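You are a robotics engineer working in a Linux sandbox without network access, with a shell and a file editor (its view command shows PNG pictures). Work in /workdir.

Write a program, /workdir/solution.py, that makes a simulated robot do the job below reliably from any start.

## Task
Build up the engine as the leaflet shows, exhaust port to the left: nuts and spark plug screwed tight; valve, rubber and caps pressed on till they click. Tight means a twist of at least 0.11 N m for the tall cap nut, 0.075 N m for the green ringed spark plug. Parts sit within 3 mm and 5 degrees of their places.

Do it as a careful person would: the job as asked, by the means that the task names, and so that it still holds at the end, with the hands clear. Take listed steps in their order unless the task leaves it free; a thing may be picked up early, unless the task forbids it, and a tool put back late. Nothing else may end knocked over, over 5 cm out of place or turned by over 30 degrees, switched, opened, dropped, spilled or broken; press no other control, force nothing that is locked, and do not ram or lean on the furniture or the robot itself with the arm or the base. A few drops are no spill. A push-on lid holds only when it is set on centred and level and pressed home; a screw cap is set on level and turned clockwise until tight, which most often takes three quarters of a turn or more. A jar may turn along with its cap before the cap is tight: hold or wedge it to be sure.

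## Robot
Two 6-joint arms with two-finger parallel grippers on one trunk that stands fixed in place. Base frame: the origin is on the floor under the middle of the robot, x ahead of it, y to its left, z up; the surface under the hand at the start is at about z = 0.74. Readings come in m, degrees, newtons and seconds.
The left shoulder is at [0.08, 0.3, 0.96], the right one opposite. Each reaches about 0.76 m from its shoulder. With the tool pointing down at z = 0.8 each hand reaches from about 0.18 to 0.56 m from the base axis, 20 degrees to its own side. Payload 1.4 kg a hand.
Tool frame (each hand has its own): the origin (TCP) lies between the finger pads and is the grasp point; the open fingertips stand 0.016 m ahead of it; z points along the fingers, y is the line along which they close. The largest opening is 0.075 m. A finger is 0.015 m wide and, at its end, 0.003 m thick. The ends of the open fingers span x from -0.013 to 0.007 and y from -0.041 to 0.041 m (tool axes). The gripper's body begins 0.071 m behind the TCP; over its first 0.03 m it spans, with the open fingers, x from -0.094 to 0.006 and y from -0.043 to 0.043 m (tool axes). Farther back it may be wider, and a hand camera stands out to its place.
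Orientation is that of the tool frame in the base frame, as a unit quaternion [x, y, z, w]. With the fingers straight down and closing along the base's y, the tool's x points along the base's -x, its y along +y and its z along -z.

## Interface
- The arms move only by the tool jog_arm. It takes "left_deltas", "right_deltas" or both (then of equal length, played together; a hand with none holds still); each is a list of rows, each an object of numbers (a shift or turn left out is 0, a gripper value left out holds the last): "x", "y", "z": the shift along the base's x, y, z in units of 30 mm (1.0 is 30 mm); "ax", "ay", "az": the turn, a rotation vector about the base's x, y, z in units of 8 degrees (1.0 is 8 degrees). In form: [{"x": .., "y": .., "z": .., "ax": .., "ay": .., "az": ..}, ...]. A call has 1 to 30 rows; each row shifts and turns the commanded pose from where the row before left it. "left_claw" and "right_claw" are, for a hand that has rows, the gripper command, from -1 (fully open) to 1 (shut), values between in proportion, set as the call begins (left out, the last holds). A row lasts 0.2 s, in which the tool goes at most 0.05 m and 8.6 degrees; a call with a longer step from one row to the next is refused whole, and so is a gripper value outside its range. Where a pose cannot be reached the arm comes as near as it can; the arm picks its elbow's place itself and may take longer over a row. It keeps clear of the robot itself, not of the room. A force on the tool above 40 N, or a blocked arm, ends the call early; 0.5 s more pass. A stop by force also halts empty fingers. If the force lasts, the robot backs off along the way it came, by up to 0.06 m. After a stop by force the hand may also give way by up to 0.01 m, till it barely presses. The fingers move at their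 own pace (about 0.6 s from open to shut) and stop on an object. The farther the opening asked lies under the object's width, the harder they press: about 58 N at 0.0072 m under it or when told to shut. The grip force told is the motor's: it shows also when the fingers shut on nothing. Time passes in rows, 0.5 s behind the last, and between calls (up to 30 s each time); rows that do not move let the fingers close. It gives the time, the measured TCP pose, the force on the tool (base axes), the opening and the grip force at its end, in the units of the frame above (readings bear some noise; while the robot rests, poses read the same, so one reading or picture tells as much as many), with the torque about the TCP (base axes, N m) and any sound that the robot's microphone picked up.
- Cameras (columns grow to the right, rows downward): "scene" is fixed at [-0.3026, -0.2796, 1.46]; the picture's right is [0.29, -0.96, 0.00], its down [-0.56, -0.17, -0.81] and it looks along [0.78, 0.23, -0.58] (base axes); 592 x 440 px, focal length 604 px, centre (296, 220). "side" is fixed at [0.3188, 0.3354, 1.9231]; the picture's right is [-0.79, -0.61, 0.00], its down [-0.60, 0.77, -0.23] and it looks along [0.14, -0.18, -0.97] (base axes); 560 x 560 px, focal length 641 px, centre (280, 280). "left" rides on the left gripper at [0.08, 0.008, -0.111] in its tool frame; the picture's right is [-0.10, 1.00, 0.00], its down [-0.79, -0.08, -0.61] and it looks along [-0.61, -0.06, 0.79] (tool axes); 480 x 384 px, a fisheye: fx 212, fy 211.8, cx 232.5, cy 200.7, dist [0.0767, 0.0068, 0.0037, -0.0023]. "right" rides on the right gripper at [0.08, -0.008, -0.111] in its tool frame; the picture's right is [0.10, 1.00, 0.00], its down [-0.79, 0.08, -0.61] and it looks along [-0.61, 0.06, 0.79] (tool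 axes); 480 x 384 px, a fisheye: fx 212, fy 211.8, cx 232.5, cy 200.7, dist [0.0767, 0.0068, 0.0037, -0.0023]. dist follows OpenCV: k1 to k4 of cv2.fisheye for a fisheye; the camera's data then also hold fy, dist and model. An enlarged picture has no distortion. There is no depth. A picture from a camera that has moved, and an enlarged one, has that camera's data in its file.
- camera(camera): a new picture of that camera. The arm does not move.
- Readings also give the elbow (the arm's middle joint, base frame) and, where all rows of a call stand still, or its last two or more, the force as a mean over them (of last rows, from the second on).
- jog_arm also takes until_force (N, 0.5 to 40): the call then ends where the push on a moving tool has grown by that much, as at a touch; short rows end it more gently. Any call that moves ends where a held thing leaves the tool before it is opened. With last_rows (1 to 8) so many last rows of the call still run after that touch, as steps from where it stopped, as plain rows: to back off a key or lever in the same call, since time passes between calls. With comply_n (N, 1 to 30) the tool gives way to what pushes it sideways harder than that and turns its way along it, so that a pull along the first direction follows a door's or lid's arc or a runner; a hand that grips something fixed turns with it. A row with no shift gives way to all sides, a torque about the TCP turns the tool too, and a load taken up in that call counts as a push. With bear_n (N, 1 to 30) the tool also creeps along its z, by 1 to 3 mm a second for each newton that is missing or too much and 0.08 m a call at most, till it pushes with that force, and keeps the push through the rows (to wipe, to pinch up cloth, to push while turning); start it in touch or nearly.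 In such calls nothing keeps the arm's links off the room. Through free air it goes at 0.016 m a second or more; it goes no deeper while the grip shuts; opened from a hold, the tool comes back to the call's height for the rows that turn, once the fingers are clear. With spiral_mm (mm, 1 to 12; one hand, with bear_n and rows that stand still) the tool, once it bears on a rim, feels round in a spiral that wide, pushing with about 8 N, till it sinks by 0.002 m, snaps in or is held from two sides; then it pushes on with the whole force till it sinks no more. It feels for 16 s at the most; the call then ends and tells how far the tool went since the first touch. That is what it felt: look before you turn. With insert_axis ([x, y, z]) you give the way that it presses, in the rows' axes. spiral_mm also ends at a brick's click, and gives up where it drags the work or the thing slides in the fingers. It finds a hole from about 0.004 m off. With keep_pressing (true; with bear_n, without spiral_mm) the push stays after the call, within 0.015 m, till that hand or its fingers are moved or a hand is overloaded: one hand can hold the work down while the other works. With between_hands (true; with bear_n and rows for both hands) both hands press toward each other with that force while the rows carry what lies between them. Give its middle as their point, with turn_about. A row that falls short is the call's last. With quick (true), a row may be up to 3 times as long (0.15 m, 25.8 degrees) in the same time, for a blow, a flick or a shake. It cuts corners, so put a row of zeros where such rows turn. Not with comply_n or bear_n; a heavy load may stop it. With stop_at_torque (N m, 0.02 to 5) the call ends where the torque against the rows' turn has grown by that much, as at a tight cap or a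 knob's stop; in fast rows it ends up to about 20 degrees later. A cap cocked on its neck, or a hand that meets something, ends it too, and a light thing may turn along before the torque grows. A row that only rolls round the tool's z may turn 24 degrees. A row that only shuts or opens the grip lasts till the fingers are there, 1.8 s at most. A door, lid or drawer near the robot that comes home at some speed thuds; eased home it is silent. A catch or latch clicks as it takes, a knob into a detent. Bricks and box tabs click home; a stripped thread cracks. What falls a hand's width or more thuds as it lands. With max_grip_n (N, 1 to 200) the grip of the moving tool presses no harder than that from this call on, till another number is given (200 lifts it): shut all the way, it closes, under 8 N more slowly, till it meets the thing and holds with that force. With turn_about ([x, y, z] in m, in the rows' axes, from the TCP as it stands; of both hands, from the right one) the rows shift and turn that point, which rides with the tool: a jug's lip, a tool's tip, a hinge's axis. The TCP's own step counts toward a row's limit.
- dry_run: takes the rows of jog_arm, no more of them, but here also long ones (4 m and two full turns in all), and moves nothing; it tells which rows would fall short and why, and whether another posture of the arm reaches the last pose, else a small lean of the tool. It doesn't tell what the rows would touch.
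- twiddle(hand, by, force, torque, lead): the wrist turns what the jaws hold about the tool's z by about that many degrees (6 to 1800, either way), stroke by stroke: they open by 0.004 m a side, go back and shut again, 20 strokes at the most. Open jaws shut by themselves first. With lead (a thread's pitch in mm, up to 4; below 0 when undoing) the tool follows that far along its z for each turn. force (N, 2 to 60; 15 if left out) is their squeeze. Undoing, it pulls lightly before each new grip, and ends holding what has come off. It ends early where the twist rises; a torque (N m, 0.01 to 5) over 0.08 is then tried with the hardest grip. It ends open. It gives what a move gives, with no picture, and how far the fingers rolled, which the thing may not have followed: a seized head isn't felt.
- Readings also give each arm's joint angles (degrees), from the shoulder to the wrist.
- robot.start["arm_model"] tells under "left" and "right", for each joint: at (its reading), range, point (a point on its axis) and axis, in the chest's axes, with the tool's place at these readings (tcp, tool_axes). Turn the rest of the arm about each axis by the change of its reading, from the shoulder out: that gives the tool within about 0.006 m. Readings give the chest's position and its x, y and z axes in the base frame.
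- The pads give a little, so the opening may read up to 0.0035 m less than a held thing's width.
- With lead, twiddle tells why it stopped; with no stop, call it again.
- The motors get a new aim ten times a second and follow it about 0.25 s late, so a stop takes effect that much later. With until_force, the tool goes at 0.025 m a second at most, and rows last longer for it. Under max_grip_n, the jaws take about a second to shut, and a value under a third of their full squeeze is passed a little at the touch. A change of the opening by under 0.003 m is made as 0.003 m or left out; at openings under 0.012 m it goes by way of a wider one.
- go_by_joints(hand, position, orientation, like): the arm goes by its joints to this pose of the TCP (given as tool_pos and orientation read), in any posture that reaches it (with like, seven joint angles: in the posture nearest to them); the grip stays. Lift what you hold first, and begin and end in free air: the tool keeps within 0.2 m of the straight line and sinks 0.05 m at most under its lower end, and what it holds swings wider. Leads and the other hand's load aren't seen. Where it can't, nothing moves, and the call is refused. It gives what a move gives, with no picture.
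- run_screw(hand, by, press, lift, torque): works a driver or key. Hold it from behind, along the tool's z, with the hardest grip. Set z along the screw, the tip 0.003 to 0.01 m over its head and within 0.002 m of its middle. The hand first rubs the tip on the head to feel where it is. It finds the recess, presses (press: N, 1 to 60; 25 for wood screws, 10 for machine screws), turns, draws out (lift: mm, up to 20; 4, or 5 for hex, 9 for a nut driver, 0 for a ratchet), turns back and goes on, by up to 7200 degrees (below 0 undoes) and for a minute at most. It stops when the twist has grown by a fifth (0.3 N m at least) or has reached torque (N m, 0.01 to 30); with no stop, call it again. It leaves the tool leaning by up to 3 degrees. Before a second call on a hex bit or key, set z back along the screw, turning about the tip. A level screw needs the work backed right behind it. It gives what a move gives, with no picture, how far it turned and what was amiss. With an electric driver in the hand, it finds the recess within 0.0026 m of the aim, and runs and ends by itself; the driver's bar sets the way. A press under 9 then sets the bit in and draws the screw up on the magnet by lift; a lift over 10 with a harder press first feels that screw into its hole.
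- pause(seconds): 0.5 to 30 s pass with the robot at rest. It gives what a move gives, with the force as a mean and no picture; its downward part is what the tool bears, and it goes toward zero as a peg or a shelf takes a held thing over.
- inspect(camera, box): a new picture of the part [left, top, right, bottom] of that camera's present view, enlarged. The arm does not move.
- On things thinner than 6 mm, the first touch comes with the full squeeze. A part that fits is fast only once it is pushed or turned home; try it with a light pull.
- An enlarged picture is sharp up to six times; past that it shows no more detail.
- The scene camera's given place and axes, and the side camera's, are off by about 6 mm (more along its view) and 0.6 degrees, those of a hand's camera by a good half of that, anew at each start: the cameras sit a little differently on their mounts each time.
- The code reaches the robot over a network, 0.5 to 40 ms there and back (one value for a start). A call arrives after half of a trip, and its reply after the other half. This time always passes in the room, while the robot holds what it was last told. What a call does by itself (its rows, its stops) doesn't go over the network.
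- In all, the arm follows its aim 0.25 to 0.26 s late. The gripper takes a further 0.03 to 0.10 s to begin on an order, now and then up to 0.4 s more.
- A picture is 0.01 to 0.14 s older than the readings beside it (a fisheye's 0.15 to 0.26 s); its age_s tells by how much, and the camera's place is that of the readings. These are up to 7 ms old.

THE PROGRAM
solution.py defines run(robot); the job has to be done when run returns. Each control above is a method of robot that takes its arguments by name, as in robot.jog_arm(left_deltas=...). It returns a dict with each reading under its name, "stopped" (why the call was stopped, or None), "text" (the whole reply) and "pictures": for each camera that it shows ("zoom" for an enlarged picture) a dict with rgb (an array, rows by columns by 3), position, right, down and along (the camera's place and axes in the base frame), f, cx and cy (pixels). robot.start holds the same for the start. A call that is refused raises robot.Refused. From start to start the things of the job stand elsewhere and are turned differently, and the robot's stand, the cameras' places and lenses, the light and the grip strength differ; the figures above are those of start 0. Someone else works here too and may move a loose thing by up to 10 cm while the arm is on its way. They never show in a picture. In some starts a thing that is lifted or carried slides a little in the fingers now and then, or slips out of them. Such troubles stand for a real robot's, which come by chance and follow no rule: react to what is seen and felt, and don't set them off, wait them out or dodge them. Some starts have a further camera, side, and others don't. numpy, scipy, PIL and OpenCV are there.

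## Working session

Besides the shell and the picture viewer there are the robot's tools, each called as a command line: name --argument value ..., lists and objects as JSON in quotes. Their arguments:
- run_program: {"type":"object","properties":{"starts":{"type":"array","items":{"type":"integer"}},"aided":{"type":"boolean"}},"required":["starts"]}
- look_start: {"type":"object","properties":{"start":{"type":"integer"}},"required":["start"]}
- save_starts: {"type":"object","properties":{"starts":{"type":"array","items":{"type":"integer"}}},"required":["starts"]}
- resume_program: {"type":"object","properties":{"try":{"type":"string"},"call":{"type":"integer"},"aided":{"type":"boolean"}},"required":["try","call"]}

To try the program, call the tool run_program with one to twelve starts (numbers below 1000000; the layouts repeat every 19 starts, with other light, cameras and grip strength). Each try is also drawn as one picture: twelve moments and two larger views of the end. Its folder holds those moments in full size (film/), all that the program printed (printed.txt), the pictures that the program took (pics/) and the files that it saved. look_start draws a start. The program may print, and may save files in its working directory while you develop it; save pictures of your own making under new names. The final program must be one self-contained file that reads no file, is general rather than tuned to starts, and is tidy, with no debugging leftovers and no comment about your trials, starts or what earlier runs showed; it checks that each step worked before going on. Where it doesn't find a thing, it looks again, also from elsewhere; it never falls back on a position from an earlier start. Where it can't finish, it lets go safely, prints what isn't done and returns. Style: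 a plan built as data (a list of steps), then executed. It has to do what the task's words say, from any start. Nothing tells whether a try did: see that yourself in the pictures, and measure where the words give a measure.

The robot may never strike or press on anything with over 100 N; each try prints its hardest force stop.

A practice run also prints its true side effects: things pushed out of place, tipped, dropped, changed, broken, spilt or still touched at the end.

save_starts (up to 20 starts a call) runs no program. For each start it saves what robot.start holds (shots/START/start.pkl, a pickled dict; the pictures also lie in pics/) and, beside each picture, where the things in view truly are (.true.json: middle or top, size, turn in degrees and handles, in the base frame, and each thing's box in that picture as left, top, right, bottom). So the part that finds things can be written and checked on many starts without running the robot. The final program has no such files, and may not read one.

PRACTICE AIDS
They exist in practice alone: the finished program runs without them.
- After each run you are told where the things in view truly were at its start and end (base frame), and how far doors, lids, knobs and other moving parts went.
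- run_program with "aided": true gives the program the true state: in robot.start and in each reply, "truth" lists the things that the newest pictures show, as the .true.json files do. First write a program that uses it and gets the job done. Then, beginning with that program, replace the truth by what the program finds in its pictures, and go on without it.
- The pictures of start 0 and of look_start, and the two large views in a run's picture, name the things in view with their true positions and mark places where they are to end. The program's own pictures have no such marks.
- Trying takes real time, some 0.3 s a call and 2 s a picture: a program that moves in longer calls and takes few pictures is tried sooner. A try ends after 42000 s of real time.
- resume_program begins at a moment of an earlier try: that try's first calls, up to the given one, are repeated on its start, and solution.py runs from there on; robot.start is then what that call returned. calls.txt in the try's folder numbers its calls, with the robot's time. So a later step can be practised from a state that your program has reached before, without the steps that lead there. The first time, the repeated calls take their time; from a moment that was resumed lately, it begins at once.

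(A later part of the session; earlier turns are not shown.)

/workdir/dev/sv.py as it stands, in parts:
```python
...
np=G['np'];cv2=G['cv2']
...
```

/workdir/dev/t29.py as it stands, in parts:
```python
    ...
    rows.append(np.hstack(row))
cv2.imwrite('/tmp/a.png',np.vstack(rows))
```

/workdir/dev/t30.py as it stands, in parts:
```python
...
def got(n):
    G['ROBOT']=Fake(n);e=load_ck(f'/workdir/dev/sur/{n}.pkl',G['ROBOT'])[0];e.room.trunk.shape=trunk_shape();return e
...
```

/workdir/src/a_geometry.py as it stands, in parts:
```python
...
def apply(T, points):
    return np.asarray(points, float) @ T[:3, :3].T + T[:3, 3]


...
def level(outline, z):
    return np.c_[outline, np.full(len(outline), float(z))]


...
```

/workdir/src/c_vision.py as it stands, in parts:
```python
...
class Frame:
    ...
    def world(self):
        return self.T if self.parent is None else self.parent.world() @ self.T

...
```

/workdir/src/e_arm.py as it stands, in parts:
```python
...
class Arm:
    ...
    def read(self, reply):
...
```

```bash
cd /workdir; cat src/c_vision.py; cat dev/harness.py; cat dev/t28.py; cat dev/t41.py; cat dev/par.sh
```

```text
# ---------------------------------------------------------------- fitting shapes to pictures

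class Frame:
    """A pose within a parent frame, with what is known of it before a fit."""

    fuzz = 0.05  # by how many pixels its outline may seem too large or too small

    def __init__(self, T, parent=None, shape=None):
        self.T, self.parent, self.shape = T.copy(), parent, shape
        self.prior, self.info, self.spread = self.T, np.zeros((6, 6)), np.zeros((6, 6))

    def world(self):
        return self.T if self.parent is None else self.parent.world() @ self.T

    def chain(self):
        return [self] + ([] if self.parent is None else self.parent.chain())

    def doubt(self, shift, turn_by, axes=None):
        """Take the pose as known to these standard deviations, along its own axes or the given ones."""
        sigma = np.r_[np.broadcast_to(shift, 3), np.broadcast_to(turn_by, 3)]
        R = np.eye(3) if axes is None else axes.T @ self.world()[:3, :3]
        both = np.kron(np.eye(2), R)
        self.prior, self.info = self.T.copy(), both.T @ np.diag(sigma ** -2.0) @ both
        return self


class View:
    """A pinhole picture, taken from a frame whose axes are right, down and along."""

    def __init__(self, picture, frame):
        self.rgb, self.frame = picture["rgb"], frame
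        self.f, self.centre = float(picture["f"]), np.array([picture["cx"], picture["cy"]]) - 0.5
        self.size = np.array(self.rgb.shape[1::-1])
        self.soft = cv2.GaussianBlur(self.rgb.astype(np.float32), (0, 0), 0.7)
        self.maps, self.covers = {}, []

    def eye(self):
        return self.frame.world()[:3, 3]

    def project(self, points):
        p = apply(inv(self.frame.world()), points)
        return p[..., :2] / np.maximum(p[..., 2:], 1e-3) * self.f + self.centre

    def inside(self, pixels, border=3):
        return np.all((pixels >= border) & (pixels < self.size - 1 - border), axis=-1)

    def ray(self, pixels):
        flat = (np.asarray(pixels, float) - self.centre) / self.f
        return unit(np.concatenate([flat, np.ones_like(flat[..., :1])], -1)) @ self.frame.world()[:3, :3].T

    def on_level(self, pixels, z):
        ray = self.ray(pixels)
        return self.eye() + ray * (z - self.eye()[2]) / np.minimum(ray[..., 2:], -1e-3)

    def pixel_size(self, point):
        return float(apply(inv(self.frame.world()), point)[2]) / self.f

    def normals(self, points, along):
        """Pixels of edge points, the normals there, and how squarely each edge is seen."""
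        pixels = self.project(points)
        step = self.project(points + along * 1e-4) - pixels
        square = np.linalg.norm(np.cross(unit(points - self.eye()), along), axis=1)
        return pixels, unit(step) @ np.array([[0.0, 1], [-1, 0]]), square

    def steps(self, pixels, normals, reach):
        """The offsets and strengths of colour steps along each normal."""
        offsets = np.arange(-reach - 2, reach + 3, dtype=np.float32)
        profile = 0
        for side in (-1.2, 0, 1.2):
            centre = pixels + side * normals[:, ::-1] * [1, -1]
            grid = (centre[:, None] + offsets[None, :, None] * normals[:, None]).astype(np.float32)
            profile = profile + cv2.remap(self.soft, grid, None, cv2.INTER_LINEAR,
                                          borderMode=cv2.BORDER_REPLICATE) / 3
        change = np.linalg.norm(profile[:, 2:] - profile[:, :-2], axis=2)
        before, peak, after = change[:, :-2], change[:, 1:-1], change[:, 2:]
        is_peak = (peak > before) & (peak >= after)
        exact = offsets[2:-2] + 0.5 * (after - before) / np.maximum(2 * peak - before - after, 1e-3) * is_peak
        contrast = np.maximum(peak - 2.5, 0) / (profile[:, 2:-2].mean(2) + 40)
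        strength = is_peak * contrast / (contrast + 0.06)
        best = np.argsort(-strength, axis=1)[:, :6]
        return np.take_along_axis(exact, best, 1), np.take_along_axis(strength, best, 1)

    def edge_maps(self, shrink):
        """How strongly an edge of each of eight directions lies at or next to each pixel."""
        if shrink not in self.maps:
            small = cv2.resize(self.soft, None, fx=1 / shrink, fy=1 / shrink, interpolation=cv2.INTER_AREA)
            gx, gy = (cv2.Sobel(small, cv2.CV_32F, k, 1 - k) / 4 for k in (1, 0))
            xx, xy, yy = (np.einsum("ijk,ijk->ij", a, b) for a, b in ((gx, gx), (gx, gy), (gy, gy)))
            contrast = np.maximum(np.sqrt(xx + yy) - 3, 0) / (small.mean(2) + 40)
            strength = contrast / (contrast + 0.1) / (xx + yy + 1e-3) ** 3
            maps = []
            for c, s in polygon(1.0, 16)[:8].astype(np.float32):
                response = strength * (c * c * xx + 2 * c * s * xy + s * s * yy) ** 3
                maps.append(cv2.GaussianBlur(response, (0, 0), 0.7))
            self.maps[shrink] = maps
        return self.maps[shrink]


def unhidden(eye, points, covers, owner=None):
    """Which of the points the covering bodies leave in sight."""
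    seen = np.ones(len(points), bool)
    for body in covers:
        if not seen.any():
            break
        back = inv(body.world())
        grow = -0.25 * MM if body is owner else getattr(body, "halo", -0.25 * MM)
        seen[seen] = ~body.shape.hides(apply(back, eye), apply(back, points[seen]), grow)
    return seen


def past_balls(eye, points, balls):
    """Which of the points these balls (rows of x, y, z and radius) leave in sight."""
    rays, ways = unit(points - eye)[:, None], balls[:, :3] - eye
    along = np.maximum(np.sum(rays * ways, -1, keepdims=True), 0)
    return np.all(np.linalg.norm(ways - along * rays, axis=-1) > 1.3 * balls[:, 3], axis=1)


def visible(view, body, covers, most, border=4):
    """The edge points of a body that a view shows: their numbers, points and directions in its frame."""
    T = body.world()
    points, along, exists = body.shape.outline(apply(inv(T), view.eye()))
    pixels, _, square = view.normals(apply(T, points), along @ T[:3, :3].T)
    keep = np.flatnonzero(exists & view.inside(pixels, border) & (square > 0.3))
    keep = keep[thinned(len(keep), 3 * most)]
    covers = [body] + [c for c in dict.fromkeys(view.covers + list(covers)) if c is not body]
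    keep = keep[unhidden(view.eye(), apply(T, points[keep]), covers, body)]
    keep = keep[thinned(len(keep), most)]
    return keep, points[keep], along[keep]


def thinned(count, most):
    return np.sort(np.argsort(np.arange(count) * 0.618034 % 1)[:most])


class Trace:
    """The edges of one body in one view, with the colour steps found near them."""

    def __init__(self, view, body, covers, reach, most):
        self.view, self.body = view, body
        self.numbers, self.points, along = visible(view, body, covers, most)
        T = body.world()
        self.pixels, self.normals, _ = view.normals(apply(T, self.points), along @ T[:3, :3].T)
        self.offsets = self.strengths = np.zeros((0, 1))
        self.swell, self.outward, self.reach = 0.0, np.zeros(0), 4
        if len(self.points):
            grain = view.pixel_size(apply(T, self.points.mean(0)))
            self.reach = int(np.clip(reach / max(grain, 1e-5), 4, 36))
            self.offsets, self.strengths = view.steps(self.pixels, self.normals, self.reach)
            spokes = self.pixels - self.pixels.mean(0)
            self.outward = np.sum(spokes * self.normals, 1) / (np.linalg.norm(spokes, axis=1).mean() + 1)

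    def match(self, sigma):
        """The distance from each edge point to its likeliest step, and the belief in that step."""
        moved = np.sum((self.view.project(apply(self.body.world(), self.points)) - self.pixels) * self.normals, 1)
        errors = self.offsets - (moved + self.swell * self.outward)[:, None]
        belief = self.strengths * np.exp(-0.5 * (errors / sigma) ** 2)
        best = belief.argmax(1)[:, None]
        return np.take_along_axis(errors, best, 1)[:, 0], np.take_along_axis(belief, best, 1)[:, 0]

    def pull(self):
        """The world points, and how a shift of each moves its pixel along the normal."""
        world = apply(self.body.world(), self.points)
        camera = self.view.frame.world()
        p = apply(inv(camera), world)
        slope = np.c_[self.normals, -np.sum(self.normals * p[:, :2], 1) / p[:, 2]] * self.view.f / p[:, 2:]
        return world, slope @ camera[:3, :3].T

    def jacobian(self, free):
        world, slope = self.pull()
        J = np.zeros((len(world), 6 * len(free)))
        for k, frame in enumerate(free):
            sign = (frame in self.body.chain()) - (frame in self.view.frame.chain())
            if sign:
                T = frame.world()
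                J[:, 6 * k:6 * k + 6] = sign * np.c_[slope @ T[:3, :3], np.cross(world - T[:3, 3], slope) @ T[:3, :3]]
        return J


def fit(pairs, free, covers=(), reach=2.5 * MM, most=350):
    """Move the free frames till each (view, body) pair's edges lie on colour steps.

    Gives for each pair the share of its edge points that found a step, and how many there were."""
    size = 6 * len(free)
    for span, finest, shares in ((reach, 1.6, np.linspace(1, 0, 6)), (0, 0.8, (0.6, 0.4, 0.2, 0, 0))):
        traces = [Trace(view, body, covers, span, most) for view, body in pairs]
        for share in shares:
            total = np.diag(np.r_[np.zeros(size), [trace.body.fuzz ** -2 for trace in traces]])
            push = -total @ np.r_[np.zeros(size), [trace.swell for trace in traces]]
            for trace, column in zip(traces, np.eye(len(traces))):
                if len(trace.points):
                    sigma = finest * (0.6 * trace.reach / finest) ** share
                    errors, belief = trace.match(sigma)
                    weight = belief / (belief + 0.25) / max(sigma, 1.0) ** 2 / (1 + len(errors) / 150)
                    J = np.hstack([trace.jacobian(free), np.outer(trace.outward, column)])
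                    total += J.T @ (J * weight[:, None])
                    push += J.T @ (weight * errors)
            for k, frame in enumerate(free):
                own = slice(6 * k, 6 * k + 6)
                total[own, own] += frame.info
                push[own] -= frame.info @ between(frame.prior, frame.T)
            step = np.linalg.solve(total, push)
            for k, frame in enumerate(free):
                frame.T = nudge(frame.T, step[6 * k:6 * k + 6])
            for trace, change in zip(traces, step[size:]):
                trace.swell += change
    spread = np.linalg.inv(total)
    for k, frame in enumerate(free):
        frame.spread = spread[6 * k:6 * k + 6, 6 * k:6 * k + 6]
    return [(float(np.mean(np.minimum(t.match(1.2)[1] / 0.5, 1))) if len(t.points) else 0.0, len(t.points))
            for t in traces]


def gather(layers, pixels, reach):
    """The mean of each pixel's layer round that pixel, for every shift up to reach."""
    total = np.zeros((2 * reach + 1,) * 2, np.float32)
    for layer, (u, v) in zip(layers, np.round(pixels).astype(int).tolist()):
        top, left = max(v - reach, 0), max(u - reach, 0)
        patch = layer[top:max(v + reach + 1, 0), left:max(u + reach + 1, 0)]
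        top, left = top - v + reach, left - u + reach
        total[top:top + patch.shape[0], left:left + patch.shape[1]] += patch
    return total / max(len(pixels), 1)


def edge_scores(view, pixels, normals, shrink, reach):
    maps = view.edge_maps(shrink)
    direction = np.round(np.arctan2(normals[:, 1], normals[:, 0]) * 8 / math.pi).astype(int) % 8
    return gather([maps[d] for d in direction], (pixels + 0.5) / shrink - 0.5, reach)


def best_shift(scores, shrink):
    v, u = np.unravel_index(scores.argmax(), scores.shape)
    return float(scores[v, u]), (np.array([u, v]) - len(scores) // 2) * float(shrink)


def guesses(view, body, covers, motions, reach, shrink, keep=1, most=160):
    """Try world motions of a body, each with every small shift in the picture.

    Gives the best ones: the score, the motion, and the turn about the eye that makes the shift."""
    found, T = [], body.world()
    _, points, along = visible(view, body, covers, most, border=-reach * shrink // 2)
    if len(points) < 8:
        return [(0.0, np.eye(4), np.eye(4))]
    for motion in motions:
        world = apply(motion @ T, points)
        pixels, normals, _ = view.normals(world, along @ (motion @ T)[:3, :3].T)
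        score, shift = best_shift(edge_scores(view, pixels, normals, shrink, reach), shrink)
        middle = pixels.mean(0)
        found.append((score, motion, about(view.eye(), swing(view.ray(middle), view.ray(middle + shift)))))
    return sorted(found, key=lambda item: -item[0])[:keep]


def refind(view, body, covers, motions, slack, shift, turn_by, axes):
    """Fit a body that may be off by some slack, or by one of the motions. Gives its match and its edge count.

    Shift and turn_by are the doubts along the axes."""
    start, centre, results = body.T.copy(), body.centre(), []
    pixels = slack / view.pixel_size(centre)
    shrink = max(2, round(pixels / 20))
    for _, motion, glance in guesses(view, body, covers, motions, max(round(pixels / shrink), 2), shrink, keep=2):
        ray, way = unit(apply(glance @ motion, centre) - view.eye()), centre - view.eye()
        far = np.sum((way @ axes) * (ray @ axes) / np.square(shift)) / np.sum(np.square(ray @ axes / shift))
        body.T = start
        move_frame(body, shifted(motion, view.eye() + far * ray - apply(motion, centre)))
        fit([(view, body)], [body.doubt(shift, turn_by, axes)], covers, reach=2 * MM)
        results.append((fit([(view, body)], [body], covers, MM)[0], body.T.copy()))
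    result, body.T = max(results, key=lambda item: item[0][0])
    return result


def move_frame(frame, motion):
    """Move a frame by a motion given in base axes."""
    frame.T = frame.T @ inv(frame.world()) @ motion @ frame.world()


import pickle,time,traceback,glob,os,sys
np.set_printoptions(precision=2,suppress=True,linewidth=170)
QUIET=set()
def trace(tag,*a):
    if tag.strip() not in QUIET: print(tag,*[f'{x:.2f}' if isinstance(x,float) else x for x in a])
def record(tag,arm,path):
    with open('moves.pkl','ab') as f: pickle.dump((tag,arm.side,path[-4:],arm.q,arm.aim,arm.linkage.weight(arm.q),arm.load.name if arm.load else None,np.r_[arm.reply[arm.side+'_ft_force'],arm.reply[arm.side+'_ft_torque']]),f)
class Counted:
    def __init__(s,robot): s.robot=robot;s.start=robot.start;s.Refused=robot.Refused;s.n=0;s.last=robot.start;s.log=[]
    def __getattr__(s,k):
        f=getattr(s.robot,k)
        def call(**a):
            s.n+=1;r=f(**a)
            if 't' in r: s.last=r
            with open('replies.txt','a') as o: o.write(f"{s.n} {k} {({x:(len(y) if x.endswith('deltas') else y) for x,y in a.items()})} stopped={r.get('stopped')} | "+' / '.join(l for l in r['text'].split('\n') if not l.startswith(('left_','right_','chest')))+'\n')
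            return r
        return call
def _named():
    g={k:v for k,v in globals().items() if isinstance(v,(type,Shape)) or callable(v) and getattr(v,'__module__',None)==__name__ or type(v).__name__ in('Kind','Sort')}
    for k,v in list(g.items()):
        if type(v).__name__ in('Kind','Sort'): g[k+'.shape']=v.shape
    g.update({f'F{k}':v for k,v in FINGERS.items()})
    return g
def checkpoint(state,label=''):
    names={id(v):k for k,v in _named().items()};names[id(ROBOT)]='ROBOT'
    class P(pickle.Pickler):
        def persistent_id(s,o): return names.get(id(o))
    r=ROBOT.last
    with open(f"ck_{r['t']:.1f}_{ROBOT.n}.pkl",'wb') as f:
        pickle.dump((np.r_[r['left_tool_pos'],r['right_tool_pos']],ROBOT.n),f);P(f).dump(state)
    print(f"CK call {ROBOT.n} t {r['t']:.0f} cpu {time.process_time():.0f} {label}")
def load_ck(path,robot=None):
    names=_named();names['ROBOT']=robot
    class U(pickle.Unpickler):
        def persistent_load(s,k): return names[k]
    with open(path,'rb') as f:
        n=pickle.load(f)[1];return U(f).load(),n
def restore():
    r=ROBOT.start
    if r['t']==0: return None
    here=np.r_[r['left_tool_pos'],r['right_tool_pos']]
    files=[f for f in sorted(glob.glob("/workdir/runs/*/ck_*.pkl"),reverse=True) if abs(float(f.split('ck_')[1].split('_')[0])-r['t'])<3+r['t']*.01]
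    best=min(files,key=lambda f:round(norm(pickle.load(open(f,'rb'))[0]-here)*1000+.2*abs(float(f.split('ck_')[1].split('_')[0])-r['t']),1))
    state,ROBOT.n=load_ck(best,ROBOT);print('resumed',best,r['t'],(pickle.load(open(best,'rb'))[0]-here)*1000)
    if 'upgrade' in globals(): upgrade(state)
    for a in state.arms: a.read(r)
    return state
def pack(view,**kw):
    a=view.arm
    return dict(rgb=cv2.imencode('.png',view.rgb)[1],f=view.f,cx=view.centre[0]+.5,cy=view.centre[1]+.5,hand=view.frame.parent.T.copy(),mount=view.frame.T.copy(),
        side=a.side,opening=a.opening,q=a.q.copy(),oq=a.other.q.copy(),ohand=a.other.hand.T.copy(),oopening=a.other.opening,**kw)
def show(view,bodies,name='',covers=()):
    im=(255*(view.rgb[...,::-1]/255.)**(1/1.3)).astype(np.uint8).copy()
    for k,b in enumerate(bodies):
        n,p,a=visible(view,b,covers,250,border=0)
        for u,v in view.project(apply(b.world(),p)): cv2.circle(im,(int(round(u*4)),int(round(v*4))),3,[(0,255,0),(255,255,0),(255,0,255),(0,255,255)][k%4],-1,cv2.LINE_AA,2)
    cv2.putText(im,f'{ROBOT.n} {name}',(4,14),0,.5,(0,255,255),1);cv2.imwrite(f'v{ROBOT.n:04d}_{len(glob.glob(f"v{ROBOT.n:04d}*"))}.jpg',im)
def run(robot):
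    global ROBOT
    ROBOT=Counted(robot);out=sys.stdout;sys.stdout=open('log.txt','w',buffering=1)
    global STATE
    STATE=restore()
    try: script(ROBOT,STATE)
    except Exception:
        traceback.print_exc(file=sys.stdout)
        if STATE is not None: checkpoint(STATE,'crash')
    sys.stdout.close();sys.stdout=out;print(''.join(open('log.txt').readlines()[-3:])[-400:])
from sv import *
import sys,time
exec(open('t30.py').read())
def survey(n,verbose=False):
    e,V=load(n)
    if not verbose: QUIET.update(['found','align'])
    if not os.environ.get('CAND'): QUIET.add('cand')
    t0=time.time();F=Finder(e.room,V);out=[]
    out+=F.find([BLOCK,BOARD]);hints=[(WASHER,b.T@pose((x*MM,y*MM,.015))) for b in out if b.kind is BOARD for x,y in WASHER_RIBS]
    for g in ([BASE_GASKET],[HEAD_GASKET]): out+=F.find(g)
    hints+=[(RACK,pose((*b.T[:2,3],TABLE),rot(Z*(heading(b.T[:3,0])+k*math.pi/2)))@pose((.06,0,0))) for b in out if b.kind.lift for k in range(4)]
    for g in ([RACK],[BARREL,HEAD],[LEAFLET]): out+=F.find(g,hints)
    F.align([b for b in out if not b.kind.lift])
    for g in ([OIL_CAP]+[WASHER]*4,[PLUG_CAP],[VALVE,RUBBER,PLUG],[NUT]*4+[DOWEL]*2): out+=F.find(g,hints)
    e.found=out;compare(n,e);print('   t %.0f'%(time.time()-t0),flush=True) if verbose else 0
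    im=ortho([v for v in V if not v.wide],e.engine.T,cell=1.1)
    for b in out:
        for h in b.shape.hulls[:3]:
            p=apply(inv(e.engine.T)@b.T,h)*1000;cv2.polylines(im,[cv2.convexHull(np.c_[(p[:,0]+570)/1.1,(320-p[:,1])/1.1].astype(np.int32))],True,(0,255,0),1)
    cv2.putText(im,str(n),(5,20),0,.7,(0,255,255),2);cv2.imwrite(f'/tmp/s{n}.png',im)
    e.found=out;os.makedirs('/workdir/dev/sur',exist_ok=True);os.chdir('/workdir/dev/sur')
    names={id(v):k for k,v in _named().items()};names[id(ROBOT)]='ROBOT'
    class P(pickle.Pickler):
        def persistent_id(s,o): return names.get(id(o))
    with open(f'{n}.pkl','wb') as f: pickle.dump((0,0),f);P(f).dump(e)
for n in map(int,sys.argv[1:]): survey(n,len(sys.argv)==2)
exec(open('t30.py').read())
import time
np.set_printoptions(precision=2,suppress=True,linewidth=200)
def mm(T): T=T.copy();T[:3,3]*=MM;return T
def goal_ok(g):
    while np.isfinite(g.costs.min()):
        if g.confirm(int(g.costs.min(1).argmin())): return True
def feas(n):
    e=got(n);done={};out=[];t0=time.time()
    for a in e.arms: a.q=FOLDED
    for s in PLAN:
        base=e.engine if s.bearer is None else done.get(s.bearer)
        parts=[b for b in e.found if b.kind is s.kind and not b.fitted]
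        if not parts or base is None: out.append(s.kind.name+':absent');continue
        seat=base.world()@mm(s.seat);best=([],np.inf,parts[0])
        for p in parts:
            goals=[Station(a,p,shifted(seat,s.low*MM*Z),(s.mouth-s.low)*MM+.02,False,steep if s.finish=='press' else None) for a in e.arms]
            m,c=plan_moves(e.arms,p,goals)
            if c<best[1]: best=m,c,p
            if c<4: break
        m,c,p=best
        if c>7 or len(m)>2:
            r=min(norm((p.centre()-a.linkage.foot)[:2]) for a in e.arms)
            out.append(f"{s.kind.name}:{len(m)}/{c:.0f}"+(f"[r{r:.2f} x{p.centre()[0]:.2f} e{tuple(int(x) for x in apply(inv(e.engine.T),p.centre())*1000)} t{angle(p.T[:3,2],Z)/DEG:.0f} {'' if any(goal_ok(g) for g in goals) else ' NOGOAL'}]" if not m else ''))
        p.T=seat;p.fitted=True;done[s.kind]=p
        if s.finish=='screw':
            try: e.stroke(p,seat,NUT_THREAD if s.kind is NUT else PLUG_THREAD)
            except Trouble: out.append('NOSTROKE '+s.kind.name)
    print(n,'%.0fs'%(time.time()-t0),' '.join(out),flush=True)
for n in map(int,sys.argv[1:]): feas(n)
# par.sh script.py [layouts]: runs on two cores
s=$1;shift;L=${@:-0 1 2 3 4 5 6 7 8 9 10 11 12 13 14 15 16 17 18}
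echo $L | tr ' ' '\n' | xargs -P 2 -n 1 python3 $s > /tmp/par.out 2>/tmp/par.err; sort -n /tmp/par.out | cut -c1-${W:-400}; tail -5 /tmp/par.err | cut -c1-200
```

View /workdir/start0/pics/000_side.png

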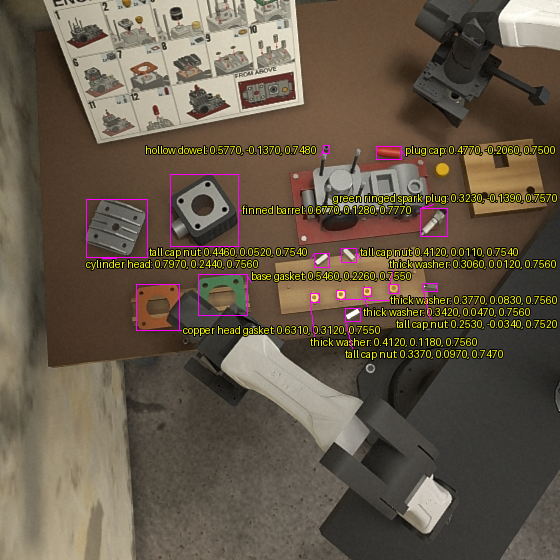

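```bash
cd /workdir/dev; cat t30.py sv.py lay9.py | cut -c1-260; cat exp20.py; cat ../src/d_linkage.py | head -100
```

```text
from sv import *
def got(n):
    G['ROBOT']=Fake(n);e=load_ck(f'/workdir/dev/sur/{n}.pkl',G['ROBOT'])[0];e.room.trunk.shape=trunk_shape();return e
def compare(n,e,verbose=True):
    out=e.found;T=truth(n);M=np.eye(4)
    for it in range(4):
        A=[];B=[]
        for t in T:
            c=[b for b in out if b.name==t['name']]
            if c and t['name'] not in('barrel','plug'):
                b=min(c,key=lambda b:norm(apply(M,b.centre())-t['centre']))
                if norm(apply(M,b.centre())-t['centre'])<[.05,.03,.012,.008][it]: A.append(b.centre()[:2]@[1,1j]);B.append(np.array(t['centre'][:2])@[1,1j])
        A=np.array(A);B=np.array(B);r=np.sum((B-B.mean())*np.conj(A-A.mean()));r/=abs(r);s=B.mean()-r*A.mean();M=pose((s.real,s.imag,0),rot(Z*np.angle(r)))
    bad=[]
    for t in T:
        c=[b for b in out if b.name==t['name']]
        if not c: continue
        b=min(c,key=lambda b:norm(apply(M,b.centre())-t['centre']));d=norm(apply(M,b.centre())-t['centre'])*1000;ti=angle(b.T[:3,2],Z)/DEG
        if d>(12 if b.name=='barrel' else 4) or (abs(ti-t['tilt'])>5): bad.append(f"{b.name} {d:.0f}mm {ti:.0f}/{t['tilt']}")
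    if not verbose: return M
    print(n,'miss',[k.name for k in (BLOCK,BOARD,RACK,LEAFLET,OIL_CAP,VALVE,RUBBER,DOWEL,BASE_GASKET,BARREL,HEAD_GASKET,HEAD,WASHER,NUT,PLUG,PLUG_CAP) if sum(b.kind is k for b in out)<k.count],bad,'low',[(b.name,float(round(b.merit,2))) for b in out if b.merit
if sys.argv[0]=='t30.py':
    for n in range(19): compare(n,got(n))
from off import *
boot('lay9.py');G.pop('upgrade')
import __main__,json
src=open('/workdir/dev/lib.py').read();exec(src[src.index('def unpack'):],G);exec(src[src.index('def draw'):src.index('class Frozen')],G)
np=G['np'];cv2=G['cv2']
def load(n):
    d=max(glob.glob(f'/workdir/runs/*_start{n}/views.pkl')).split('/')[-2];f=max(glob.glob(f'/workdir/runs/{d}/ck_*'),key=lambda f:float(f.split('ck_')[1].split('_')[0]))
    e=ck(d+'/'+os.path.basename(f),n);views=[G['unpack'](x) for x in pickle.load(open(f'/workdir/runs/{d}/views.pkl','rb'))];first={}
    e.engine.shape=G['engine_shape']();e.room.bodies=[e.engine];e.room.trunk.shape=G['trunk_shape']()
    for v in views:
        v.wide=v.d['wide'];v.arm=e.arms[v.d['side']=='right'];f=first.setdefault(v.d['stop'],v);v.frame.parent=f.frame.parent;v.covers=f.covers
        v.limbs=np.vstack([v.arm.limb_balls(v.d['q'])[:11],v.arm.other.outline(v.d['oq'])])
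    cells=e.bench_cells()
    for a in e.arms:
        own=[v for v in views if v.arm is a]
        if own: a.bench=G['bench_tint'](own,cells)
    return e,views
NAMES={'base gasket':'base gasket','copper head gasket':'head gasket','finned barrel':'barrel','cylinder head':'head','hollow dowel':'dowel','thick washer':'washer','tall cap nut':'nut'}
def truth(n):
    seen={}
    for k in (n%19,n%19+19):
        for f in glob.glob(f'/workdir/shots/{k}/pics/*.true.json'):
            for t in json.load(open(f))['things']:
                nm=NAMES.get(t['name']) or ('plug' if t['name'].endswith('plug') else 'plug cap' if t['name'].endswith('plug cap') else t['name'].split()[-1])
                seen[(nm,tuple(round(x,2) for x in t['centre']))]=dict(t,name=nm)
    return list(seen.values())
def setup9(e):
    E=e.engine.T;yaw=heading(E[:3,0])
    def up(x,y,a=0,z=0): return pose(e.place(x,y,z),rot(Z*a*DEG))
    def lie(x,y,z,h,roll=0,tilt=90): return pose(e.place(x,y,z),rot(Z*h*DEG)@rot(Y*tilt*DEG)@rot(Z*roll*DEG))
    board=Body('board',board_shape(),up(8.5,-154.8,yaw/DEG));rack=Body('rack',rack_shape(),up(-273.9,-154.3,yaw/DEG-15.5))
    fixed=[board,rack,Body('block',block_shape(),up(331.2,8.9,yaw/DEG)),Body('leaflet',leaflet_shape(),up(-181.5,220.4,yaw/DEG-4.2))]
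    P=dict(oil=Part(OIL_CAP,up(221.4,-80.4)),rubber=Part(RUBBER,up(329.7,-136.9)),valve=Part(VALVE,up(164.9,181.4,66.6)),
      plug=Part(PLUG,lie(130.6,110.2,10.6,-115,30)),cap=Part(PLUG_CAP,lie(216.2,-1.1,10.6,-133)),n0=Part(NUT,lie(197.3,-195.3,6.7,99,30)),
      n1=Part(NUT,board.T@pose((.025,.015,.008))),d0=Part(DOWEL,up(280.4,-82)),d1=Part(DOWEL,up(-145,175)),
      green=Part(BASE_GASKET,up(-215.2,-170.6,-105,14)),copper=Part(HEAD_GASKET,up(-330.6,-138.9,-105,14)),barrel=Part(BARREL,up(-202.9,20.2,92.3)),
      head=Part(HEAD,pose((.511,.3,TABLE),rot(Z*-16*DEG))),n2=Part(NUT,lie(14,-99,6.7,0,30)),n3=Part(NUT,lie(-33,-109,18,0,30,115)))
    for k,(x,y) in enumerate(WASHER_RIBS): P[f'w{k}']=Part(WASHER,board.T@pose((x*MM,y*MM,.015)))
    e.__class__=Hands;e.tips=Body('tips',stud_tips_shape(),np.eye(4),e.engine)
    for a in e.arms: a.linkage.__dict__.update({k:v for k,v in Linkage(pickle.load(open('/workdir/shots/9/start.pkl','rb')),a.side).__dict__.items() if k in('signs','zeros')})
    e.room.bodies=[e.engine]+fixed+list(P.values());e.P=P;e.fixtures=fixed
def plan(e,part,T,sides=(0,1),rise=.035,extra=None,skip=()):
    t0=time.process_time();arms=[e.arms[k] for k in sides]
    moves,c=plan_moves(arms,part,[Station(arm,part,T,rise,False,extra,skip) for arm in arms])
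    print('plan',part.name,'cost %.2f'%c,'cpu %.1f'%(time.process_time()-t0),[(m.arm.side,'lean %.0f'%(angle(m.grasp[:3,2],-Z)/DEG*np.sign(-m.grasp[2,0])),round(m.opening*1000),apply(inv(e.engine.T),m.goal[:3,3]).round(2).tolist(),round(m.goal[2,2],1).item()) 
    return moves
def said(r): return ' / '.join(l for l in r['text'].split('\n') if not l.startswith(('left','right','chest')))+f" stopped={r['stopped']}"

def bring(e,part,seat,mouth,low,sides=(0,1),extra=None,src=None,parent=None):
    """seat: pose in parent (mm height of mouth and of the lowest held pose above the seat)"""
    parent=parent or e.engine
    while True:
        look(e,part)
        m=plan(e,part,shifted(parent.world()@seat,low*MM*Z),sides,rise=(mouth-low)*MM+.02,extra=extra)[0];arm=m.arm
        e.take(m,part)
        if m.final: break
        e.put_down(arm,m.goal);e.examine(arm,part)
    S=inv(parent.world())@shifted(m.goal,-low*MM*Z);at_=lambda h:shifted(parent.world()@S,h*MM*Z)
    arm.travel(arm.postures(at_(mouth+(45 if part.kind.weight else 22))@inv(part.T))[0],rest=3)
    e.S=S
    return arm,at_
def seated(e,part,T):
    part.parent=e.engine;part.T=inv(e.engine.T)@T;part.fitted=True
def F(arm): return np.array(arm.reply[arm.side+'_ft_force'])
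def ipose(x,y,z,a=0): return pose(np.array([x,y,z])*MM,rot(Z*a*DEG))
def steep(P): return 2*(1+P[...,2,2])
def G6(a,b): return gap(a,b)*np.repeat([1000,1/DEG],3)
def press(e,arm,at_,forces=(5,10,15,20,25,30,35)):
    part=arm.load;pt=part.world()[:3,3]
    for f in forces:
        lead=arm.leaning(-Z*f,pt);arm.play([arm.q+lead]*3)
        print(f,'pos',G6(at_(0),part.world()),F(arm),said(arm.reply))
        if 'heard' in arm.reply['text']: break
    arm.play([arm.q+lead/2,arm.q,arm.q]);arm.play([arm.q]*2)
def finish(e,arm,at_,label,**k):
    part=arm.load;e.release(arm,**k);part.T=at_(0);e.examine(arm,part);print('END',G6(at_(0),part.world()));seated(e,part,at_(0));checkpoint(e,label)

def upgrade(e):
    e.room.trunk.shape=trunk_shape();e.fixtures=[b for b in e.room.bodies if b.name in("board","rack","block")]
    for a in e.arms:
        if not hasattr(a,'droop'): a.droop,a.drag,a.lessons=np.radians([0,-.3,0,0,0,0]),np.zeros(6),np.zeros(6)
        if not hasattr(a,'command'): a.command=a.aim
        if not hasattr(a,'slack'): a.slack=np.zeros(6);a.boost=np.full(6,1.1)
    for b in e.room.bodies:
        if hasattr(b,'kind'): b.shape=b.kind.shape

def look(e,part):
    c=part.centre();arm=min(e.arms,key=lambda a:norm(a.linkage.foot-c));arm.other.park()
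    cov=[b for b in e.room.bodies if b is not part]
    if not arm.face(c,(.2,.32),(50,90),sees=lambda eye:unhidden(eye,c[None],cov)[0]): print('no look');return
    if e.examine(arm,part,.02)<.6: raise Trouble('gone')
def script(robot,e):
    global STATE
    e=STATE=Hands(robot);e.get_bearings();print('bearings',robot.last['t'],len(e.sightings),time.process_time());checkpoint(e,'bearings')
    out=[]
    for k,views in enumerate(e.scan(e.bench_cells(),2,[])): out+=[pack(v,stop=k,wide=v is views[0]) for v in views]
    pickle.dump(out,open('views.pkl','wb'));print('stops',k+1,'views',len(out));checkpoint(e,'scanned')
# ---------------------------------------------------------------- an arm's joints

JOINTS = [0, 1, 3, 4, 5, 6]
DOWN = np.diag([-1.0, 1.0, -1.0])
MASSES = np.array([0, 1.47, 0.98, 0.47, 0.4, 0.9])
OFFSET, SAG, PLAY, BASE, MOUNT = (slice(k, k + 6) for k in range(0, 30, 6))
USUAL_ERRORS = np.r_[np.zeros(6), np.array([0, 0.04, 0.1, 0.25, 0.4, 0]) * DEG,
                     np.array([-0.16, -0.06, -0.05, -0.1, -0.15, -0.1]) * DEG, np.zeros(12)]
ERROR_SPREAD = np.r_[np.array([0.5, 0.6, 0.6, 2.5, 1.8, 2.5, 0.01, 0.05, 0.1, 0.25, 0.3, 0.1]) * DEG,
                     np.full(6, 0.1 * DEG), 8 * MM, 4 * MM, 2 * MM, 0.7 * DEG, 1.2 * DEG, 0.01 * DEG,
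                     np.full(3, 0.4 * MM), np.full(3, 0.15 * DEG)]


def turns(axis, angles):
    """The matrices that turn about one of the three axes."""
    R = np.zeros(np.shape(angles) + (3, 3))
    i, j = (axis + 1) % 3, (axis + 2) % 3
    R[..., axis, axis] = 1
    R[..., i, i] = R[..., j, j] = np.cos(angles)
    R[..., j, i] = np.sin(angles)
    R[..., i, j] = -R[..., j, i]
    return R


class Linkage:
    """The geometry of one arm, and the errors of its joint readings as learnt from pictures."""

    def __init__(self, start, side):
        model = start["arm_model"][side]
        rest = np.radians(model["at"])[JOINTS]
        points, axes = np.array(model["point"])[JOINTS], unit(np.array(model["axis"])[JOINTS])
        wrist = points[4] + axes[4] * np.dot(points[5] - points[4], axes[4])
        steps = np.diff(np.vstack([points[:4], wrist]), axis=0)
        self.bars = (steps[:, 2] + 1j * (steps @ np.cross(axes[1], Z))) * np.exp(-1j * np.r_[0, np.cumsum(rest[1:4])])
        self.foot = points[0] + start["chest position"]
        self.tip = np.array(model["tool_axes"]) @ (model["tcp"] - wrist)
        self.limits = np.radians(model["range"])[JOINTS]
        self.limits[0] = -100 * DEG, 100 * DEG
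        self.errors, self.spread = USUAL_ERRORS.copy(), np.diag(ERROR_SPREAD ** 2)
        own = self.solve(pose(np.add(model["tcp"], start["chest position"]), np.array(model["tool_axes"]).T))[0]
        self.signs = np.sign(np.sum(self.links(own)[1] * axes, 1))
        self.zeros = np.round((own - self.signs * rest) / math.pi) * math.pi

    def angles(self, told, position):
        """The joint angles from their rounded readings, refined by the tool's position."""
        q = self.zeros + self.signs * np.radians(told)[JOINTS]
        points, axes, T = self.links(q)
        J = np.cross(axes, T[:3, 3] - points).T
        return q + J.T @ np.linalg.solve(J @ J.T + 0.1 ** 2 * np.eye(3), position - T[:3, 3])

    def links(self, angles):
        """For joint angles (one set or many): a point on each axis, the axes, and the tool's pose."""
        pitch = np.cumsum(angles[..., 1:4], -1)
        flat = self.bars[0] + np.cumsum(self.bars[1:] * np.exp(1j * pitch), -1)
        flat = np.concatenate([0 * flat[..., :1], 0 * flat[..., :1] + self.bars[0], flat, flat[..., -1:]], -1)
        plane = turns(2, angles[..., 0])
        points = self.foot + flat.imag[..., None] * plane[..., None, :, 0] + flat.real[..., None] * Z
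        fork = plane @ turns(1, pitch[..., 2] - math.pi)
        T = np.zeros(angles.shape[:-1] + (4, 4))
        T[..., :3, :3] = fork @ turns(0, math.pi / 2 - angles[..., 4]) @ DOWN @ turns(2, angles[..., 5])
        T[..., :3, 3], T[..., 3, 3] = points[..., 5, :] + T[..., :3, :3] @ self.tip, 1
        across = plane[..., 1]
        return points, np.stack([plane[..., 2], across, across, across, -fork[..., 0], T[..., :3, 2]], -2), T

    def solve(self, T):
        """The joint angles for tool poses, and by what angle they keep clear of their limits."""
        wrist = T[..., :3, 3] - T[..., :3, :3] @ self.tip - self.foot
        swivel = np.arctan2(wrist[..., 1], wrist[..., 0])
        R = turns(2, -swivel) @ T[..., :3, :3]
        pitch = np.arctan2(-R[..., 0, 2], -R[..., 2, 2]) + math.pi
        rest = wrist[..., 2] + 1j * np.hypot(wrist[..., 0], wrist[..., 1]) - self.bars[0]
        rest = rest - self.bars[3] * np.exp(1j * pitch)
        upper, fore = np.abs(self.bars[1:3])
        cosine = (np.abs(rest) ** 2 - upper ** 2 - fore ** 2) / (2 * upper * fore)
        bend = np.arccos(np.clip(cosine, -1, 1))
        elbow = bend - np.angle(self.bars[2] / self.bars[1])
        shoulder = np.angle(rest / (self.bars[1] + self.bars[2] * np.exp(1j * elbow)))
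        angles = np.stack([swivel, shoulder, elbow, wrap(pitch - shoulder - elbow),
                           np.arccos(np.clip(R[..., 1, 2], -1, 1)), np.arctan2(R[..., 1, 0], R[..., 1, 1])], -1)
        room = np.minimum(angles - self.limits[:, 0], self.limits[:, 1] - angles).min(-1)
        spare = upper + fore - np.abs(rest)
        return angles, np.minimum(room, (spare - 4.5 * MM) * DEG / (1.3 * MM))

    def weight(self, angles):
        """The torque of the arm's weight about each joint."""
        points, axes, T = self.links(angles)
        ends = np.concatenate([points[..., 1:, :], (T @ [-0.04, 0, -0.04, 1])[..., None, :3]], -2)
        outer = np.cumsum(MASSES[::-1])[::-1, None]
        moments = np.cumsum((MASSES[:, None] * (points + ends) / 2)[..., ::-1, :], -2)[..., ::-1, :] - outer * points
        return 9.8 * (axes[..., 1] * moments[..., 0] - axes[..., 0] * moments[..., 1])

    def base(self):
        return shifted(about(self.foot, rot(self.errors[BASE][3:])), self.errors[BASE][:3])

    def slip(self, q, slack=0.0):
        """True joint angles less their readings; slack (-1 to 1) is where each motor stands within its play."""
        return self.errors[OFFSET] + self.errors[SAG] * self.weight(q) + self.errors[PLAY] * slack

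    def true(self, q, slack=0.0):
        """The links where they truly are at the given readings."""
```

```bash
cd /workdir/dev; cat > top.py <<'E'
def topview(e,label='',size=420,lo=(0.1,-0.55),span=0.95,extra=()):
    im=np.full((size,size,3),255,np.uint8);k=size/span
    P=lambda p:np.c_[(lo[1]+span-p[:,1])*k,(lo[0]+span*.85-p[:,0])*k].astype(np.int32)
    cv2.polylines(im,[P(apply(e.engine.T,level([(-.57,-.247),(.55,-.247),(.55,.44),(-.57,.44)],0)))],True,(150,150,150))
    col=dict(wood=(120,180,220),red=(60,60,200),grey=(130,130,130),black=(30,30,30),yellow=(0,210,230),green=(60,160,60),copper=(40,110,220),scarlet=(0,0,255),paper=(220,220,220))
    H=[(apply(b.world(),h),c) for b in e.room.bodies+[e.room.trunk] for h,c in zip(b.shape.hulls,b.shape.colours)]
    for h,c in sorted(H,key=lambda x:x[0][:,2].max()):
        p=cv2.convexHull(P(h));cv2.fillConvexPoly(im,p,col[c]);cv2.polylines(im,[p],True,(0,0,0))
    for a in e.arms:
        for r in(.55,.66): cv2.circle(im,tuple(int(x) for x in P(a.linkage.foot[None])[0]),int(r*k),(255,150,0))
    for p in extra: cv2.polylines(im,[P(np.array(p))],False,(255,0,255),2)
    cv2.putText(im,str(label),(4,16),0,.55,(0,0,200),2);return im
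def sheet(ims,cols=3,path='/tmp/a.png'):
    ims=ims+[ims[0]*0]*(-len(ims)%cols);cv2.imwrite(path,np.vstack([np.hstack(ims[k:k+cols]) for k in range(0,len(ims),cols)]))
E
cat > t46.py <<'E'
exec(open('t30.py').read());exec(open('top.py').read())
sheet([topview(got(n),n) for n in (0,3,4,5,6,11,14,15,17)])
E
python3 t46.py; cat t42.py; cat off.py; grep CK ../runs/048_start0/log.txt
```

```text
exec(open('t30.py').read())
import collections
np.set_printoptions(precision=2,suppress=True,linewidth=200)
def src(n,name,x,y):
    e=got(n);p=min([b for b in e.found if b.name==name],key=lambda b:norm((b.centre()-e.place(x,y))[:2]))
    for a in e.arms:
        s=Station(a,p,p.T);idx=np.argwhere(np.isfinite(s.costs));C=collections.Counter();ok=[]
        for h,sp in idx[thinned(len(idx),80)]:
            s.check(h,sp)
            if np.isfinite(s.costs[h,sp]): ok.append(int(angle(p.kind.holds[h][:3,2],-Z)/DEG*np.sign(-p.kind.holds[h][2,0])))
            else: C[tuple(sorted({w[0]+'/'+w[1] for w in why(a,s.q[h,sp],p.kind.widths[h]+.006,[p]) if w[2]<(.3 if w[0]!='trunk' and w[1]=='hand' else 5)}))]+=1
        print(n,name,a.side,'reach',len(idx),'ok',sorted(set(ok)),C.most_common(4))
    print('    axis in base',p.T[:3,2],'z',(p.centre()[2]-TABLE)*1e3)
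for a in sys.argv[1:]:
    a=a.split(':');src(int(a[0]),a[1],float(a[2]),float(a[3]))
import glob,sys,os,pickle
os.environ['OMP_NUM_THREADS']='1'
import __main__
G=__main__.__dict__
def boot(*extra):
    for f in sorted(glob.glob('/workdir/src/[a-z]*_*.py'))+['/workdir/dev/harness.py']+['/workdir/dev/'+x for x in extra]: exec(compile(open(f).read(),f,'exec'),G)
class Fake:
    class Refused(Exception): pass
    n=0
    def __init__(s,n=9): s.start=pickle.load(open(f'/workdir/shots/{n}/start.pkl','rb'))
def ck(pattern,n=9):
    G['ROBOT']=Fake(n);e=G['load_ck'](sorted(glob.glob(f'/workdir/runs/{pattern}'))[-1],G['ROBOT'])[0];G.get('upgrade',id)(e);return e
def why(arm,q,opening,skip=()):
    np=G['np'];hand=G['carried'](arm.linkage.true(q)[2],G['hand_balls'](opening)).reshape(-1,4);limbs=arm.limb_balls(q)[...,3:,:].reshape(-1,4);out=[]
    for b in arm.room.bodies+[arm.room.trunk]:
        if b in skip: continue
        for nm,B in (('hand',hand),('limb',limbs)):
            d=b.shape.distance(G['apply'](G['inv'](b.world()),B[:,:3]))-B[:,3];k=d.argmin()
            if d[k]<.005: out.append((b.name,nm,round(float(d[k])*1000,1),(G['hand_balls'](opening)[k%len(G['hand_balls'](opening))]*1000).round() if nm=='hand' else k))
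    return out
def explain(arm,part,T,rise=.04):
    np=G['np'];s=G['Station'](arm,part,part.T,.035,True);t=G['Station'](arm,part,T,rise,False)
    ok=np.isfinite(s.costs).any(1)&np.isfinite(t.costs).any(1);print(part.name,arm.side,'reach src',np.isfinite(s.costs).sum(),'dst',np.isfinite(t.costs).sum(),'both',ok.sum())
    for h in np.flatnonzero(ok)[:14]:
        print(' hold',h,'lean %.0f'%(G['angle'](part.kind.holds[h][:3,2],-G['Z'])/G['DEG']))
        for nm,st in (('src',s),('dst',t)):
            for sp in np.flatnonzero(np.isfinite(st.costs[h]))[:2]: print('    ',nm,sp,why(arm,st.q[h,sp],part.kind.widths[h]+.006,[part]))
CK call 44 t 44 cpu 4 bearings
CK call 100 t 90 cpu 6 scanned
```

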